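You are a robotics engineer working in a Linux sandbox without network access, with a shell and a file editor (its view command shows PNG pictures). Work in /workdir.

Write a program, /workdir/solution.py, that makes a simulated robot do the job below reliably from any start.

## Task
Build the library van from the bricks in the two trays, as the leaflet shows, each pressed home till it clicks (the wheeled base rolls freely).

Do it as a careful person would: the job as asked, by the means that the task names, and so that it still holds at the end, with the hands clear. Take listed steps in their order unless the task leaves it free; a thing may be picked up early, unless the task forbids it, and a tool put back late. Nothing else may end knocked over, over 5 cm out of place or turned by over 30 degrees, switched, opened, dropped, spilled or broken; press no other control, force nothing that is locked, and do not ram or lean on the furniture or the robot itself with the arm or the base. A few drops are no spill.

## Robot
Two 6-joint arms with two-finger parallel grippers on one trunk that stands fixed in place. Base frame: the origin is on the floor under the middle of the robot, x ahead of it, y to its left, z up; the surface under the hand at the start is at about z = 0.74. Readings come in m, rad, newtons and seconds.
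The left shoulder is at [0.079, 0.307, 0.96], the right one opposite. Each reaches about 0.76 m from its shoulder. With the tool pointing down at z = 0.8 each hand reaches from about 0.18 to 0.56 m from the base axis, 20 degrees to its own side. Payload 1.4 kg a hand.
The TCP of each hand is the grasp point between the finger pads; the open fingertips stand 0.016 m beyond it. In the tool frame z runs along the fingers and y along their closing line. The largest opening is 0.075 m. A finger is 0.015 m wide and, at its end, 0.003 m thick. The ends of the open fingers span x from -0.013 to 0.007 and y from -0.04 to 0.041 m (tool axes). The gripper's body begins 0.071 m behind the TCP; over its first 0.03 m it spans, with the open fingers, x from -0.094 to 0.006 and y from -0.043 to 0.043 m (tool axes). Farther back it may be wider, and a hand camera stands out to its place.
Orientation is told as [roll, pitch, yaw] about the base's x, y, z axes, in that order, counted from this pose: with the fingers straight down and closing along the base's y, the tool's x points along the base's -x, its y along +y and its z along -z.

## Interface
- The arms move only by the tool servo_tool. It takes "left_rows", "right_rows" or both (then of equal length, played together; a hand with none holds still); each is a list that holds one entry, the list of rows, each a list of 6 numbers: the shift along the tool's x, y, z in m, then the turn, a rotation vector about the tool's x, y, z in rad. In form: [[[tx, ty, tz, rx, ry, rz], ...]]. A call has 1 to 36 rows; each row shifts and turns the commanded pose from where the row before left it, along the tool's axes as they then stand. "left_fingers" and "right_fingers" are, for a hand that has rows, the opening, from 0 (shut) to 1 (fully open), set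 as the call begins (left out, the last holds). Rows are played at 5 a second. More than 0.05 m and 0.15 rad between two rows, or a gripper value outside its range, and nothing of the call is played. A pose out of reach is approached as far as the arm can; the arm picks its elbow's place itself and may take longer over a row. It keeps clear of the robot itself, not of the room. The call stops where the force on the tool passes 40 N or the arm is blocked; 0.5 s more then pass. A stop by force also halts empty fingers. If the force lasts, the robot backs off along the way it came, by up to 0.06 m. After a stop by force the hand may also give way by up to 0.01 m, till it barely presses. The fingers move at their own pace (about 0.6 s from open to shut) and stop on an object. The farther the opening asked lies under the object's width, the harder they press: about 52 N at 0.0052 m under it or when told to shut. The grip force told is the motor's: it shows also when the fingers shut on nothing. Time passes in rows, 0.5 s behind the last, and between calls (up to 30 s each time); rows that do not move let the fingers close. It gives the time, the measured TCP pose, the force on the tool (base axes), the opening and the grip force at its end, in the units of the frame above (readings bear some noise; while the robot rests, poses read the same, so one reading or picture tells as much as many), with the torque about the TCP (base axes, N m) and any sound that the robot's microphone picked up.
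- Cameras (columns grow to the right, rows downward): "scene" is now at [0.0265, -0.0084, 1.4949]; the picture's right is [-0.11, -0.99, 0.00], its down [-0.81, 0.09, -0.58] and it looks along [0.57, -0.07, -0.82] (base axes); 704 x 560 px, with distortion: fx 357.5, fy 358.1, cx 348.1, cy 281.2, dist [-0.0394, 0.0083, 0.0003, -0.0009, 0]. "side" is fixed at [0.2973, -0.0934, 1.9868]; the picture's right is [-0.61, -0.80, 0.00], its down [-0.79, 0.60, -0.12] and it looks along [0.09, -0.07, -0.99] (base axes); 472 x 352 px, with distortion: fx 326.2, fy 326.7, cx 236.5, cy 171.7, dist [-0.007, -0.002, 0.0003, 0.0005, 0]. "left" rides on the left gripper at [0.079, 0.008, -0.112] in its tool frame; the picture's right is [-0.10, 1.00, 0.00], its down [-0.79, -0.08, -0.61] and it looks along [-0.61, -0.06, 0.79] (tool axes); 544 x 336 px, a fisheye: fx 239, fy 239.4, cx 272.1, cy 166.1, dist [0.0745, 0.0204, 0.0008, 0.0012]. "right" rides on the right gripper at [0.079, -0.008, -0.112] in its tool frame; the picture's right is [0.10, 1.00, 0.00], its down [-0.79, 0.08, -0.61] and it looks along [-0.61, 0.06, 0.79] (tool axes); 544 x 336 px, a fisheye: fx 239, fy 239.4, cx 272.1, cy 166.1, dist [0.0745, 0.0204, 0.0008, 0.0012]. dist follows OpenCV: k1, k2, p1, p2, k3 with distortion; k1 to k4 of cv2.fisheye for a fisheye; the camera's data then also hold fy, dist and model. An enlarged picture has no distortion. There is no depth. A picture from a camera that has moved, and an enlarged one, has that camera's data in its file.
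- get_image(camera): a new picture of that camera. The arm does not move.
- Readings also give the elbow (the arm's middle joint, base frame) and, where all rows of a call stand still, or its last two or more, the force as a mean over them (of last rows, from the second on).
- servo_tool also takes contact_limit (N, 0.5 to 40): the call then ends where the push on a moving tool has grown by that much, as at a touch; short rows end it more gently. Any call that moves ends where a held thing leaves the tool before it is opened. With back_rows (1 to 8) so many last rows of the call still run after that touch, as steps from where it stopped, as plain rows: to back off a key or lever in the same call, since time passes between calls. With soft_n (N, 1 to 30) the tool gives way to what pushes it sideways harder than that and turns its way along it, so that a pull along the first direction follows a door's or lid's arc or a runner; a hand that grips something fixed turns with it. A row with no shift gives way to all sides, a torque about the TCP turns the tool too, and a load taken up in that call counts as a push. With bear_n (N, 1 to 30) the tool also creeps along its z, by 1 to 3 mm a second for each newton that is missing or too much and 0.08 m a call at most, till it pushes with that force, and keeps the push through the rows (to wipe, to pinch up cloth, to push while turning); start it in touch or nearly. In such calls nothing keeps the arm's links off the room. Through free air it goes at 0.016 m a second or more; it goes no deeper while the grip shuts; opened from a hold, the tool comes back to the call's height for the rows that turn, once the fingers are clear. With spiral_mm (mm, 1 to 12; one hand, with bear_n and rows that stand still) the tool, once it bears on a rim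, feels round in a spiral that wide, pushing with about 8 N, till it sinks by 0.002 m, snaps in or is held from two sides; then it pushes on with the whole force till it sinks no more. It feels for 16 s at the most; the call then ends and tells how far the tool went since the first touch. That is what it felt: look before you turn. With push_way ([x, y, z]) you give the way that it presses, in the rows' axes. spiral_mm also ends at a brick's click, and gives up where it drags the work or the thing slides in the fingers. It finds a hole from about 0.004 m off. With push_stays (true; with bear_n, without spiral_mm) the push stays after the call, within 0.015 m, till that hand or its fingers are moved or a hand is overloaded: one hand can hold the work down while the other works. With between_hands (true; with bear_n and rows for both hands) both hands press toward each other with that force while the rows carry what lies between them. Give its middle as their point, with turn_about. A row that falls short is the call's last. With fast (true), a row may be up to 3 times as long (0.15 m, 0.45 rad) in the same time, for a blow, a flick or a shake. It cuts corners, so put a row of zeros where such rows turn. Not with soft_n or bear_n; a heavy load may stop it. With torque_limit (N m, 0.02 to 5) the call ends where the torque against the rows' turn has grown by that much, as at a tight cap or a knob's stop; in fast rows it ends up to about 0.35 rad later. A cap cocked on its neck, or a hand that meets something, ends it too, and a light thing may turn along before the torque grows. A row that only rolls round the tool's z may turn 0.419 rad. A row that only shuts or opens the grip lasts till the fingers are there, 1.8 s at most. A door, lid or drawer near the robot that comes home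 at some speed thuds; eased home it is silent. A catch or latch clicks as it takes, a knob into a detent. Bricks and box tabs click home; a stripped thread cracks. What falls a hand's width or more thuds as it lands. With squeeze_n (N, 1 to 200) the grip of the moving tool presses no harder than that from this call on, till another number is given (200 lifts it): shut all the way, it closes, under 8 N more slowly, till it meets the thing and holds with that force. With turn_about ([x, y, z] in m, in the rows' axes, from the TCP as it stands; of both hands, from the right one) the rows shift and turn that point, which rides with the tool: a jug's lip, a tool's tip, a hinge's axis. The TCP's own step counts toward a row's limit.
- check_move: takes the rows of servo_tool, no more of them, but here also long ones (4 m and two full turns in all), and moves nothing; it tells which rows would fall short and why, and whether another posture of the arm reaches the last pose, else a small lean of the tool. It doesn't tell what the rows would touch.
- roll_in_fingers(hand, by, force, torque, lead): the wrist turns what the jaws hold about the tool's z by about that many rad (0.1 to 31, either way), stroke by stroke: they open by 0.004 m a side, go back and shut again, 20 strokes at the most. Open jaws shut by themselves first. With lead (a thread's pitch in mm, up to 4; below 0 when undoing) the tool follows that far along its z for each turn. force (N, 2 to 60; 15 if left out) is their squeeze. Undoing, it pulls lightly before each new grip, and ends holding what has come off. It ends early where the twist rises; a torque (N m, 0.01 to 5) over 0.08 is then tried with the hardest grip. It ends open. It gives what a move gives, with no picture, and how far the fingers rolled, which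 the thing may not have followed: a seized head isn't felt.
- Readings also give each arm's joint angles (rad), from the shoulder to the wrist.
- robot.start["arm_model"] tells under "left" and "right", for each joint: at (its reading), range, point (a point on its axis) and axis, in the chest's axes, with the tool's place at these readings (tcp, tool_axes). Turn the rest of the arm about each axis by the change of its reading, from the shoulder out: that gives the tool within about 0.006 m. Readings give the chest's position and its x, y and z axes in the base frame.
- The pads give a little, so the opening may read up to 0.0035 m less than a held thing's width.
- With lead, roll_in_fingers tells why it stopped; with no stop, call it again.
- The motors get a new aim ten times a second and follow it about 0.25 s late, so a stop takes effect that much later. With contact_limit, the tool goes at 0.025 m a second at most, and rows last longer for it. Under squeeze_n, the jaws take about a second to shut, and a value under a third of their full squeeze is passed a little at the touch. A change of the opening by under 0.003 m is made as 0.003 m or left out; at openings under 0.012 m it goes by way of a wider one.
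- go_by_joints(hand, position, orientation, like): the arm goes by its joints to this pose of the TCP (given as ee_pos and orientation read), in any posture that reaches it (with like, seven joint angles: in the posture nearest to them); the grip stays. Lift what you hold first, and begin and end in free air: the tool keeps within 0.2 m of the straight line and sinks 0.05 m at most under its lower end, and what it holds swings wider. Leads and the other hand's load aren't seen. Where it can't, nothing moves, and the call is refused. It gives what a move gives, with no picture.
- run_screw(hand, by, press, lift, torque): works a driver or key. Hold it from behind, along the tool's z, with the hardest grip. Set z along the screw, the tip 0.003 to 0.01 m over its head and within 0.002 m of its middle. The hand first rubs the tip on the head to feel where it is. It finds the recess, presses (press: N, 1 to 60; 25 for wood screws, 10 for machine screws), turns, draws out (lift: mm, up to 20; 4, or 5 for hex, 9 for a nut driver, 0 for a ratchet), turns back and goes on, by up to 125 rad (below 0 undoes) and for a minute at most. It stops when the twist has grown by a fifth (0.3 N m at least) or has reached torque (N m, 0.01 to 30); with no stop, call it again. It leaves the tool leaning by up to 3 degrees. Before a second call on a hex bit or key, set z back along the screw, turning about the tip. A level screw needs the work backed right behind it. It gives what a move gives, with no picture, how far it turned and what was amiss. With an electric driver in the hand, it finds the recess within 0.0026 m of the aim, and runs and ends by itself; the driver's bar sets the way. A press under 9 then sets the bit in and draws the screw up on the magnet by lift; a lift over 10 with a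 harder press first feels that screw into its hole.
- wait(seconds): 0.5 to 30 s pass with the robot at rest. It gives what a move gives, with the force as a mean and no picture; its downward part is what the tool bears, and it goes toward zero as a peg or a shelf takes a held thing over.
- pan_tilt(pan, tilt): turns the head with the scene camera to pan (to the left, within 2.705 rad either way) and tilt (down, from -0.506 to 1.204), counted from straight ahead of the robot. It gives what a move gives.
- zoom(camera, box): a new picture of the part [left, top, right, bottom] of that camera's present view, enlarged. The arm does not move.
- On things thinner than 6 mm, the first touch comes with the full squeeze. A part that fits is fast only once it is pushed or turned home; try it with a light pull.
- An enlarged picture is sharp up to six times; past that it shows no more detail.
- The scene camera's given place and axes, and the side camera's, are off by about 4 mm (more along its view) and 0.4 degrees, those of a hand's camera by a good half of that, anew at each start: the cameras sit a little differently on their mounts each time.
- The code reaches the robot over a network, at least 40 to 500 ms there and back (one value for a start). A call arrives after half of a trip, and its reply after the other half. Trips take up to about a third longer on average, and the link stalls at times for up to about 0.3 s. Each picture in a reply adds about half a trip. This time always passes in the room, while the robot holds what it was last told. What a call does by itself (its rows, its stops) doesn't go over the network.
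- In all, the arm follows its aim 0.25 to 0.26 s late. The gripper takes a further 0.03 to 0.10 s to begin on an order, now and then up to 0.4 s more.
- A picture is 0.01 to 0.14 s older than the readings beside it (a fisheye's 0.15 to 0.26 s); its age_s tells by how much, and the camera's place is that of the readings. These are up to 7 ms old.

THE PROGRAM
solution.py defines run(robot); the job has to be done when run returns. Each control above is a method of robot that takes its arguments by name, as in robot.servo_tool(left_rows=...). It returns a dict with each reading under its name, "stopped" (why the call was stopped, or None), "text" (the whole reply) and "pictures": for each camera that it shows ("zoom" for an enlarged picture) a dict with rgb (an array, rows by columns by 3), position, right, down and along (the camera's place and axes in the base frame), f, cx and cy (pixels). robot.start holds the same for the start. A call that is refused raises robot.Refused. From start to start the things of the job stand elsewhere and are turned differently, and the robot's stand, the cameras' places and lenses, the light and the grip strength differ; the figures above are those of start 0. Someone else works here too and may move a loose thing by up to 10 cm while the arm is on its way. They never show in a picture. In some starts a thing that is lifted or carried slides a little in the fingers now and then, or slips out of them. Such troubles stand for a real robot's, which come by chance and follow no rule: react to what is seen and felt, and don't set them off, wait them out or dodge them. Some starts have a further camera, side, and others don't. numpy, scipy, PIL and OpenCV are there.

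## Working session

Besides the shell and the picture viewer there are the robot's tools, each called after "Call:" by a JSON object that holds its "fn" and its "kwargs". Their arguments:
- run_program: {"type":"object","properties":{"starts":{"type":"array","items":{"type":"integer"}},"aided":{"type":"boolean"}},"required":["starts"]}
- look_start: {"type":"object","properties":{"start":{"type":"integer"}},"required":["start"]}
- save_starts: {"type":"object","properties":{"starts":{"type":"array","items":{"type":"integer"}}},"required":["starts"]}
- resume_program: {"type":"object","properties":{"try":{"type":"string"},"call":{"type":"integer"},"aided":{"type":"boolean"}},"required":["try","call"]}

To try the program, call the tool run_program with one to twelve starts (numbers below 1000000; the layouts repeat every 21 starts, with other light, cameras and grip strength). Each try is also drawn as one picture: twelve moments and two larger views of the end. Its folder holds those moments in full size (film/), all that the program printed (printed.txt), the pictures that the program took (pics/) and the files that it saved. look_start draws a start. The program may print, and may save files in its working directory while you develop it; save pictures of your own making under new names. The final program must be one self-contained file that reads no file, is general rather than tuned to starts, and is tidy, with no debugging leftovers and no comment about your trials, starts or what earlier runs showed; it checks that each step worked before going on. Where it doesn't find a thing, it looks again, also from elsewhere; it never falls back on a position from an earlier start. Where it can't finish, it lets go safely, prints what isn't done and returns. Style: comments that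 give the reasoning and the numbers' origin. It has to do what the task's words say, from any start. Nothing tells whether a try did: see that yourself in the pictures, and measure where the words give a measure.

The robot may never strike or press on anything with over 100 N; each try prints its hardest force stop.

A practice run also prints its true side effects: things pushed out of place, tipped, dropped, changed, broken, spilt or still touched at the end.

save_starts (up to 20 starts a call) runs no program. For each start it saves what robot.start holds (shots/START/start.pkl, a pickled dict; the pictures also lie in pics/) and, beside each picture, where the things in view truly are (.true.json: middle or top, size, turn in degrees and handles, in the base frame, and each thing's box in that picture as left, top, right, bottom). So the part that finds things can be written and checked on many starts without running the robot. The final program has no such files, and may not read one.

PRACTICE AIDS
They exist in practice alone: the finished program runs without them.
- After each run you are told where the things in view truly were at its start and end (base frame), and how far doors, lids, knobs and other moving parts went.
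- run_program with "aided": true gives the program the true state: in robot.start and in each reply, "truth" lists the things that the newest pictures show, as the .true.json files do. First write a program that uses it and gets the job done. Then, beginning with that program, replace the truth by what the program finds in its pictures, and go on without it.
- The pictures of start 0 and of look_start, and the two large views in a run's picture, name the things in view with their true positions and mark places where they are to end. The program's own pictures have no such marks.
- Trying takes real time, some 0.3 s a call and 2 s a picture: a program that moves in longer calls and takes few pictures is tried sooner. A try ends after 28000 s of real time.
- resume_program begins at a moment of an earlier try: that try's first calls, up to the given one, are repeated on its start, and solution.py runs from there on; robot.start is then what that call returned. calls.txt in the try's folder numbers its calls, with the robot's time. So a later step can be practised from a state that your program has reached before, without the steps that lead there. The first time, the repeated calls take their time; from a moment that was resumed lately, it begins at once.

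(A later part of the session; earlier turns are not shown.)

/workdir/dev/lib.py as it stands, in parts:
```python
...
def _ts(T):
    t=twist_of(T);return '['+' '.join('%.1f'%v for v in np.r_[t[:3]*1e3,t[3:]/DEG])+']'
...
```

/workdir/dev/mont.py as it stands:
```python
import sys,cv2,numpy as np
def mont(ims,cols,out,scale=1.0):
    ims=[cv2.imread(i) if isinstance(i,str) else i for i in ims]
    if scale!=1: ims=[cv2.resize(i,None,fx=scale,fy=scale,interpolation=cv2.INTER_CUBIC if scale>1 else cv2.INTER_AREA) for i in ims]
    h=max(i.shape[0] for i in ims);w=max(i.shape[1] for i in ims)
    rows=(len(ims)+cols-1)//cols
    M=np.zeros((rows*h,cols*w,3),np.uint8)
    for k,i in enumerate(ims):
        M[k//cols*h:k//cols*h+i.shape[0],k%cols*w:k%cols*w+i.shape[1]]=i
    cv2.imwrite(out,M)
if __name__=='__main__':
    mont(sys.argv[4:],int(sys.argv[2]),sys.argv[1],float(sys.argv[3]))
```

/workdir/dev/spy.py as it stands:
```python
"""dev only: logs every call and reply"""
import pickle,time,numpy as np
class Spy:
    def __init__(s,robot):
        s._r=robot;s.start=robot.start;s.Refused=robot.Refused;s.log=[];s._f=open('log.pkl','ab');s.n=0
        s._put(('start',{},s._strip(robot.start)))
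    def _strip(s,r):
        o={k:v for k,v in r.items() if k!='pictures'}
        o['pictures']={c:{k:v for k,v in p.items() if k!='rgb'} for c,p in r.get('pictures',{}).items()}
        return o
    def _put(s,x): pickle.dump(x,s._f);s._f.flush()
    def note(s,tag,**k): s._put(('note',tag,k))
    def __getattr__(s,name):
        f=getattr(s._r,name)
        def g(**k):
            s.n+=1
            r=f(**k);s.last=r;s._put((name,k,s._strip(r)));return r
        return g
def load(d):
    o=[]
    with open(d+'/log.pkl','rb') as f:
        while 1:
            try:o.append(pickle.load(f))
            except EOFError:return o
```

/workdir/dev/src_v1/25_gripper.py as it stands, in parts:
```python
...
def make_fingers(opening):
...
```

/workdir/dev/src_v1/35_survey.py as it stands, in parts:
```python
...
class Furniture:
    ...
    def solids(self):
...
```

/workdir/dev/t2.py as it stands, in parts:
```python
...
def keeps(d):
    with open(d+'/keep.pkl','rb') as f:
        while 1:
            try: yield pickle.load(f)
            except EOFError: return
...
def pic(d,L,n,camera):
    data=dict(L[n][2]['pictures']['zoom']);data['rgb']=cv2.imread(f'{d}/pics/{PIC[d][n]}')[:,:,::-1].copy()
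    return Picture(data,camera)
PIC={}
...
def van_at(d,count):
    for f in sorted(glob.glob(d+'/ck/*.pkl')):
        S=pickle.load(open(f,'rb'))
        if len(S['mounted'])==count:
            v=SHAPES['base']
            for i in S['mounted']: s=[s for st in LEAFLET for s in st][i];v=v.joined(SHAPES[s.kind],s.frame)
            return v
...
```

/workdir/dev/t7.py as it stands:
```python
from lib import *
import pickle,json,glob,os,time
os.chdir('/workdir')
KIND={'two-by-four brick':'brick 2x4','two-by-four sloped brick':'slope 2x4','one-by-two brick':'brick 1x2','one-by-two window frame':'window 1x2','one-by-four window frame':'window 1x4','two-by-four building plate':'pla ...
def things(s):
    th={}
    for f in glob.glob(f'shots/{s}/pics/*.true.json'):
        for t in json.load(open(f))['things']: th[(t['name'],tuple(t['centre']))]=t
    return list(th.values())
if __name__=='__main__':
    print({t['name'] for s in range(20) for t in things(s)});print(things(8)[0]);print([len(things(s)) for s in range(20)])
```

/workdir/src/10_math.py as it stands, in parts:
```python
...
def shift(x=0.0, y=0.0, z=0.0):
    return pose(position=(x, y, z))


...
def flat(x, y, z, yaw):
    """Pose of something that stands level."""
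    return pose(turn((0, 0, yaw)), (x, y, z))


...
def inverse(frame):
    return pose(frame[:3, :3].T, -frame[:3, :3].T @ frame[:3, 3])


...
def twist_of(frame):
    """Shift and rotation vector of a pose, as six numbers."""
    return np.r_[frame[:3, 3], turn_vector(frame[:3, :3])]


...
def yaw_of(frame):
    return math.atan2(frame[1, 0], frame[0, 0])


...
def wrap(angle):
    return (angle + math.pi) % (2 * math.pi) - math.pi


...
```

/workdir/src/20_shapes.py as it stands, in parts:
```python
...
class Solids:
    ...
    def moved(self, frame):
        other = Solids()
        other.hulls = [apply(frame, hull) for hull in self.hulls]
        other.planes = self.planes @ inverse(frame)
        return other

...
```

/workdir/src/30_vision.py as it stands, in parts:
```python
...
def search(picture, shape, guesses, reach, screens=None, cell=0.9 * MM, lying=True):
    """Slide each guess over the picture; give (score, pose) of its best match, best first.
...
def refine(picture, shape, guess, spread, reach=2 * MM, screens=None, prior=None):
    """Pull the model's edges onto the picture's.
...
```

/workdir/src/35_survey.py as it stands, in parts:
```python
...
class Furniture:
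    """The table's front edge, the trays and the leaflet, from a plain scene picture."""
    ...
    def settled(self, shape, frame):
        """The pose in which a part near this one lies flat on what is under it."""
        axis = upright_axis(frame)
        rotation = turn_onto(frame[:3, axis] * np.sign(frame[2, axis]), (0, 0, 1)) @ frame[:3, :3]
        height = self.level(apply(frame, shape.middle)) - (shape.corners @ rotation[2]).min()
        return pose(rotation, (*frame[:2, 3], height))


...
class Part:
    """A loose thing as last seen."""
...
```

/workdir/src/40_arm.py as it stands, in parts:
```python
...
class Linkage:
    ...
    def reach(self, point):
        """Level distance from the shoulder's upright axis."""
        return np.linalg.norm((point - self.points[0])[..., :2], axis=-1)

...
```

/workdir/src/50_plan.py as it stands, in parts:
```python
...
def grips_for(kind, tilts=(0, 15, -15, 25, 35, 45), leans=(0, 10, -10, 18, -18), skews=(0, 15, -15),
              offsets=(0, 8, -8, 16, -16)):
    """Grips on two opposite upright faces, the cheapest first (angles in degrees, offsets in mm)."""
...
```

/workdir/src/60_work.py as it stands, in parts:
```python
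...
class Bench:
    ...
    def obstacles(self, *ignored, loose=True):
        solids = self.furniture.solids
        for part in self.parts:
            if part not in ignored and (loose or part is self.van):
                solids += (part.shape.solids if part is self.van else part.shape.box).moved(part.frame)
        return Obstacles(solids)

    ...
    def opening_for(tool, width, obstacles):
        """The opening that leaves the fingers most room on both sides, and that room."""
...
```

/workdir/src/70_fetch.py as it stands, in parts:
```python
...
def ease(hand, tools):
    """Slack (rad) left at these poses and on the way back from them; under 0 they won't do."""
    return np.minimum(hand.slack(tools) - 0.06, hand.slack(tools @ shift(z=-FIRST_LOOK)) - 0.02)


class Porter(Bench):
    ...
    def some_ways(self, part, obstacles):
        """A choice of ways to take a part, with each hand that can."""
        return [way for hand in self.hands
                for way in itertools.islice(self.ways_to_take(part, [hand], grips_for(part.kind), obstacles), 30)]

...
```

```bash
cd /workdir/dev && cat >> t7.py <<'E'
class R: pass
def job_for(s):
    r=R();r.start=pickle.load(open(f'shots/{s}/start.pkl','rb'));j=Job(r)
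    d=dict(r.start['pictures']['scene']);j.furniture=Furniture(d)
    for t in things(s):
        c,k=t['name'].split(' ',1);k=KIND[k]
        p=Part(c,k);F=flat(*t['centre'],t['yaw']*DEG)@shift(*-p.shape.middle);p.frame=j.furniture.settled(p.shape,F);j.parts.append(p)
        if k=='base': j.van=p
    return j
if __name__=='__main__':
  for s in range(20):
    j=job_for(s)
    for p in j.parts:
        W=j.some_ways(p,j.obstacles(p,loose=False))
        c=min([w[0] for w in W],default=99)
        if c>2.6:
            h=min(j.hands,key=lambda h:h.link.reach(p.middle));v=p.middle-h.link.points[0]
            print(s,p,p.middle,'reach %.3f'%h.link.reach(p.middle),'yaw to radial %d'%(wrap(yaw_of(p.frame)-math.atan2(v[1],v[0]))/DEG),'cost %.1f'%c,len(W),'tray' if p.frame[2,3]>.743 else '')
E
sed -i 's/^    print({t.*$/    pass/' t7.py; time python t7.py
```

```text
0 black base [ 0.611 -0.098  0.758] reach 0.587 yaw to radial 73 cost 3.1 30 
1 yellow brick 1x2 [0.703 0.364 0.752] reach 0.646 yaw to radial -135 cost 3.8 30 
2 teal brick 2x4 [ 0.653 -0.009  0.752] reach 0.661 yaw to radial 45 cost 99.0 0 
4 teal brick 2x4 [ 0.602 -0.461  0.752] reach 0.565 yaw to radial 48 cost 3.0 25 
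5 teal brick 2x4 [ 0.647 -0.069  0.752] reach 0.631 yaw to radial 67 cost 5.9 7 
6 teal brick 2x4 [0.699 0.037 0.752] reach 0.691 yaw to radial -54 cost 99.0 0 
6 teal brick 2x4 [ 0.65  -0.321  0.752] reach 0.590 yaw to radial 55 cost 3.6 10 
7 yellow brick 1x2 [0.585 0.076 0.758] reach 0.571 yaw to radial 19 cost 2.6 30 tray
8 white window 1x4 [0.701 0.011 0.761] reach 0.703 yaw to radial -32 cost 99.0 0 
8 teal plate 2x4 [0.595 0.133 0.745] reach 0.560 yaw to radial -97 cost 3.2 4 
10 teal slope 2x4 [0.655 0.004 0.752] reach 0.665 yaw to radial 36 cost 99.0 0 
12 black base [ 0.615 -0.06   0.758] reach 0.605 yaw to radial -97 cost 4.1 32 
13 purple brick 1x2 [ 0.429 -0.477  0.758] reach 0.409 yaw to radial 17 cost 3.6 30 tray
16 red brick 1x2 [0.659 0.029 0.752] reach 0.657 yaw to radial 46 cost 4.0 6 
18 white window 1x2 [ 0.656 -0.01   0.761] reach 0.663 yaw to radial 38 cost 99.0 0 
19 purple brick 1x2 [ 0.572 -0.334  0.752] reach 0.513 yaw to radial -122 cost 2.9 30 
19 orange brick 1x2 [0.433 0.088 0.758] reach 0.429 yaw to radial 21 cost 3.6 60 tray
real	0m23.114s
user	0m22.681s
sys	0m0.413s
```

```bash
cd /workdir/dev && cat > t8.py <<'E'
from t7 import *
import lib
for s,name in((2,'teal brick 2x4'),(6,'teal brick 2x4'),(8,'white window 1x4'),(10,'teal slope 2x4'),(18,'white window 1x2'),(5,'teal brick 2x4'),(16,'red brick 1x2')):
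    j=job_for(s);p=max([p for p in j.parts if str(p)==name],key=lambda p:min(h.link.reach(p.middle) for h in j.hands))
    print('==',s,p,p.middle,j.furniture.leaflet.ravel())
    O=j.obstacles(p,loose=False);out=[]
    for tilt,lean,skew,off in itertools.product((35,40,45,47),(0,10,-10,18,-18),(0,15,-15,25,-25,35,-35),(0,8,-8,16,-16,24,-24)):
        G=grips_for(p.kind,(tilt,),(lean,),(skew,),(off,))
        if not G: continue
        for h in j.hands:
            for g,e in zip(G,ease(h,p.frame@np.array([g.tool for g in G]))):
                if e>0:
                    r=j.opening_for(p.frame@g.tool,g.width,O)[1]
                    if r>.001: out.append((round(g.cost+.06/(e+.04),1),h.name,tilt,lean,skew,off,'w %.0f'%(g.width*1e3),'ease %.2f'%e,'room %.1f'%(r*1e3)))
    for o in sorted(out)[:5]: print('  ',*o)
E
time python t8.py
```

```text
== 2 teal brick 2x4 [ 0.653 -0.009  0.752] [ 0.582 -0.211  0.65   0.065]
== 6 teal brick 2x4 [0.699 0.037 0.752] [ 0.747 -0.423  0.715 -0.279]
   8.9 left 47 10 25 -16 w 48 ease 0.04 room 2.5
   9.2 left 47 10 25 -24 w 48 ease 0.09 room 5.8
   9.7 left 45 10 25 -24 w 48 ease 0.02 room 5.8
== 8 white window 1x4 [0.701 0.011 0.761] [ 0.631 -0.444  0.75  -0.206]
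   7.1 left 47 18 0 -16 w 19 ease 0.03 room 2.9
   7.2 left 47 18 0 -24 w 19 ease 0.10 room 3.0
   7.3 left 45 18 0 -24 w 19 ease 0.05 room 3.9
== 10 teal slope 2x4 [0.655 0.004 0.752] [ 0.804 -0.106  0.705  0.316]
   8.1 left 47 0 25 -8 w 47 ease 0.12 room 1.8
   8.3 left 45 0 25 -8 w 47 ease 0.05 room 3.7
   8.5 left 47 0 25 -16 w 47 ease 0.15 room 3.4
   8.6 left 45 0 25 -16 w 47 ease 0.09 room 4.3
   9.8 left 45 0 35 -16 w 56 ease 0.18 room 3.5
== 18 white window 1x2 [ 0.656 -0.01   0.761] [ 0.658 -0.176  0.657  0.004]
== 5 teal brick 2x4 [ 0.647 -0.069  0.752] [ 0.847 -0.157  0.728  0.273]
   1.6 right 40 0 0 0 w 64 ease 0.19 room 2.1
   1.7 right 45 0 0 0 w 64 ease 0.29 room 1.8
   1.7 right 47 0 0 0 w 64 ease 0.32 room 1.8
   2.1 right 35 0 0 -8 w 64 ease 0.10 room 2.4
   2.1 right 35 0 0 0 w 64 ease 0.02 room 2.2
== 16 red brick 1x2 [0.659 0.029 0.752] [ 0.814 -0.178  0.77  -0.01 ]
   3.9 left 47 10 0 0 w 34 ease 0.12 room 4.5
   4.0 left 45 10 0 0 w 34 ease 0.08 room 7.0
   4.1 left 47 0 15 0 w 37 ease 0.12 room 7.0
   4.3 left 45 0 15 0 w 37 ease 0.06 room 7.0
   5.4 left 45 0 25 0 w 42 ease 0.15 room 6.5
real	0m9.841s
user	0m9.746s
sys	0m0.173s
```

```bash
cd /workdir/dev && cat > slides.py <<'E'
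from t2 import *
for d in sys.argv[1:]:
    if not os.path.exists(d+'/keep.pkl'): continue
    picks=[int(l.split()[0]) for l in open(d+'/notes.txt') if ' PICK ' in l];last=None;n=0
    for k in keeps(d):
        tool=k['keep'][1] if k['tag']=='hold' else k['keep'][3]
        H=inverse(tool)@k['frames'][0];p=sum(x<k['n'] for x in picks)
        if last and last[0]==p:
            n+=1;a=twist_of(H@inverse(last[1]));dp=(H-last[1])[:3,3]*1e3;ang=a[3:]/DEG
            if abs(ang[2])<60 and (np.abs(dp).max()>1.2 or np.abs(ang).max()>1.5): print(d[-10:],last[2],k['n'],k['tag'],k['keep'][0],dp.round(1),ang.round(1),k['k'].get('score',k['k'].get('scores')))
        last=(p,H,k['n'])
    print(d,len(picks),n)
E
python slides.py ../runs/02[2-7]*
```

```text
../runs/022_start1 43 100
023_start1 413 416 hold brick 1x2 [ 5.8 -4.2 -7.7] [0.7 0.5 1.4] 0.2554629283198005
../runs/023_start1 12 105
023_start2 1640 1645 hold brick 1x2 [ 0.5  0.2 -1.4] [ 0.2 -1.2  0.1] 0.5125528468247205
../runs/023_start2 17 699
../runs/023_start3 24 236
023_start5 565 567 measure brick 1x2 [-0.4 -0.1 -1.7] [ 0.2 -0.5 -0. ] [0.432 0.409]
023_start5 749 751 measure window 1x2 [-0.7 -0.7  1.2] [ 0.7  0.2 -0.2] [0.346 0.353]
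../runs/023_start5 27 261
025_start3 891 893 hold window 1x4 [ -2.7  -1.2 -12.8] [ 0.7 18.9  1.3] 0.4505861539168564
025_start3 915 919 hold window 1x4 [-1.   0.1  3.4] [-0.2 -3.6  0. ] 0.5160533200851285
../runs/025_start3 28 188
../runs/025_start7 12 66
../runs/027_start3 12 54
```

```bash
cd /workdir && awk '$1>=879 && $1<=920' runs/025_start3/notes.txt | grep -v travel | cut -c1-170; python dev/mont.py dev/m1.png 4 0.6 runs/025_start3/fits/{0887,0891,0893,0905}.jpg 2>&1 | tail -1; ls runs/025_start3/fits | awk '$1>"0879" && $1<"0921"' | tr '\n' ' '
```

```text
879 LATCHED left=0
879 ck real=1367 cpu=88 mounted=13
879 PICK hand=right part=white window 1x4 cost=1.17 reach=0.592
881 locate hand=right part=white window 1x4 score=0.603 miss=[-2.1 2.3 -0.5 0.9 -0.3 0.9]
883 locate hand=right part=white window 1x4 score=0.625 miss=[1.4 -2.8 0.2 0.2 0.3 0.2]
883   above miss=[-1.1 -3.2 -26.7 0.0 0.2 0.3] room=7
885 locate hand=right part=white window 1x4 score=0.539 miss=[0.4 -0.4 -0.3 0.2 -0.0 -1.0]
885   above miss=[1.1 0.0 -26.3 -0.9 -0.1 -0.8] room=7
886   at grip miss=[-2.3 2.2 -2.8 -1.3 -0.4 -0.8] force=[-4.8 -2.9 0.2]
887   at grip miss=[-4.1 1.5 -2.8 -0.3 -0.5 0.3] force=[-5.2 -3.1 0.1]
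888   at grip miss=[2.8 -0.9 2.7 0.2 0.3 -0.1] force=[-2.9 -0.4 0]
889   shut miss=[4.0 -1.6 3.3 0.4 0.4 -0.2] force=[1.1 1.1 -0.6] opening=0.0144
891 hold score=0.471 miss=[-0.0 -0.8 -1.9 -1.2 -0.3 -0.1] opening=0.0144 hold=[11.5 0.0 26.7 171.9 0.0 -53.5]
891 PUT hand=right part=white window 1x4 at=[412.0 -285.0 746.0 -0.0 -0.0 -120.0]
893 hold score=0.451 miss=[5.1 0.9 12.0 -0.2 -18.9 -1.8] opening=0.0144 hold=[12.5 0.8 28.2 170.6 0.6 -53.7]
894   down miss=[-10.3 1.6 2.0 -0.6 -2.9 0.3] force=[-2.8 0.8 4.4]
897 locate hand=right part=white window 1x4 score=0.496 miss=[6.3 0.2 -2.3 -0.2 -1.2 3.1]
897 ck real=1394 cpu=90 mounted=13
897 PICK hand=right part=white window 1x4 cost=1.07 reach=0.353
899 locate hand=right part=white window 1x4 score=0.58 miss=[3.8 3.4 -0.2 0.6 0.6 -1.3]
901 locate hand=right part=white window 1x4 score=0.5 miss=[-0.4 -0.8 0.4 -0.1 0.0 0.2]
901   above miss=[0.7 -0.9 -24.9 0.1 0.2 0.3] room=5.7
902   at grip miss=[-0.6 -0.3 -1.2 -0.1 -0.1 0.3] force=[0.8 -0.6 -1]
903   shut miss=[-0.6 -0.3 -1.2 -0.1 -0.1 0.3] force=[-0.4 0.2 -0.6] opening=0.0628
905 hold score=0.405 miss=[0.0 -0.3 -0.3 -0.1 -0.2 0.2] opening=0.0628 hold=[1.7 -0.0 37.6 127.2 -127.2 -0.1]
905   will do room=3.74 upright=0.319
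905 MOUNT slot=white window 1x4 at (2.5, 0)
908 hold score=0.446 miss=[0.0 -0.2 0.1 -0.4 0.1 -0.0] opening=0.0628 hold=[2.0 -0.0 37.9 -127.3 -126.8 0.0]
909 locate hand=right part=black base score=0.427 miss=[1.0 -2.7 -0.6 -0.2 -0.1 -0.7]
911 measure seen=[-6.0 -4.8 51.4 -0.9 1.4 -0.9] scores=[0.426 0.424] van=[0.8 -0.7 0.3 -0.2 -0.2 -0.0] force=[1.9 0.9 0.9]
913 measure seen=[-6.7 -4.6 7.9 -0.5 1.9 -1.1] scores=[0.492 0.36] van=[-0.3 0.9 -0.0 0.3 0.0 0.1] force=[-0.6 -0.5 -0.6]
913   land at at=[-4.8 -4.2 3.8 -0.4 1.2 -1.1] promise=2.98e-22
915 measure seen=[-2.9 0.7 9.2 1.1 0.8 0.1] scores=[0.131 0.368] van=[-0.2 -0.6 0.1 -0.2 -0.1 -0.2] force=[0.1 -0.9 0.2]
915 TROUBLE what=the white window 1x4 or the van is not where it was
915 ck real=1426 cpu=92 mounted=13
916 PUT hand=right part=white window 1x4 at=[412.0 -285.0 746.0 0.0 0.0 15.0]
919 hold score=0.516 miss=[0.3 0.1 -2.9 -3.3 -0.4 -0.2] opening=0.0628 hold=[1.9 -0.1 38.0 -127.2 -126.8 -0.3]
920   down miss=[0.8 1.2 0.2 -0.2 -0.0 -0.3] force=[-2.2 0.8 0.5]

0881.jpg 0883.jpg 0885.jpg 0891.jpg 0893.jpg 0897.jpg 0899.jpg 0901.jpg 0905.jpg 0908.jpg 0909.jpg 0911.jpg 0913.jpg 0915.jpg 0919.jpg 
```

```bash
cd /workdir/dev && cat > t9.py <<'E'
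from t2 import *
d='/workdir/runs/027_start3'
L=load(d);fs=sorted([f for f in os.listdir(d+'/pics') if f.endswith('zoom.png')],key=lambda f:int(f.split('_')[0]))
ns=[i for i,x in enumerate(L) if x[0]=='zoom'];PIC[d]=dict(zip(ns,fs[-len(ns):]))
K={k['n']:k for k in keeps(d)};k=K[1147];kind,c,sf,tool,op=k['keep']
P=pic(d,L,1147-970,k['camera']);pf,vf=k['frames'];van=van_at(d,c);v0=K[1144]['frames'][1]
screens=make_fingers(op).solids.moved(tool)+SHAPES[kind].solids.moved(pf)
level=flat(*v0[:3,3],yaw_of(v0));spread=[.004]*3+[.008,.008,.03]
for name,G in(('near',[m for _,m in search(P,van,[shift(z=z*MM)@v0 for z in(-1.5,0,1.5)],6*MM,screens,.6*MM)]),('wide',[m for _,m in search(P,van,[shift(z=z*MM)@v0 for z in(-5,-3,0,3,5)],12*MM,screens,.6*MM)]),('frompart',[pf@inverse(sf),pf@shift(z=-TOUCH)@inverse(sf)])):
  for g in G:
    f=refine(P,van,g,spread,1.5*MM,screens,level);f=refine(P,van,f.frame,spread,.8*MM,screens,level)
    print(name,lib._ts(inverse(v0)@g) if 0 else '',(twist_of(inverse(v0)@f.frame)*np.r_[[1e3]*3,[57.3]*3]).round(1),round(f.score,2),(twist_of(inverse(f.frame@sf)@pf)*np.r_[[1e3]*3,[57.3]*3]).round(1))
E
python t9.py
```

```text
near  [-2.1  4.6 -1.4  0.2  0.1  0.2] 0.21 [-0.3 -1.3 -2.7  0.1 -1.   0.1]
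near  [-2.1  4.6 -1.4  0.1  0.1  0.1] 0.21 [-0.3 -1.3 -2.6  0.1 -1.   0.1]
near  [-2.1  4.6 -1.4  0.1  0.1  0.1] 0.21 [-0.3 -1.3 -2.6  0.1 -1.   0.1]
wide  [-2.1  4.6 -1.4  0.1  0.1  0.1] 0.21 [-0.3 -1.3 -2.6  0.1 -1.   0.1]
wide  [-0.8  5.7 -4.   0.   0.   0. ] 0.1 [-1.5 -0.2 -0.1  0.2 -1.1  0.2]
wide  [-0.4  4.   1.2  0.   0.  -0.6] 0.06 [ 0.4  0.3 -5.3  0.2 -1.1  0.8]
wide  [-0.4  4.1  1.3  0.   0.  -0.5] 0.07 [ 0.4  0.2 -5.4  0.2 -1.1  0.8]
wide  [-2.1  4.6 -1.4  0.1  0.1  0.1] 0.21 [-0.3 -1.3 -2.6  0.1 -1.   0.1]
frompart  [-0.8  4.6 -4.3  0.4  0.1  0.1] 0.45 [ 0.1 -0.1  0.2  0.1 -0.7  0.1]
frompart  [-2.1  4.1 -4.2  0.1 -0.  -1. ] 0.11 [ 0.7 -1.5  0.1  0.2 -1.   1.2]
```

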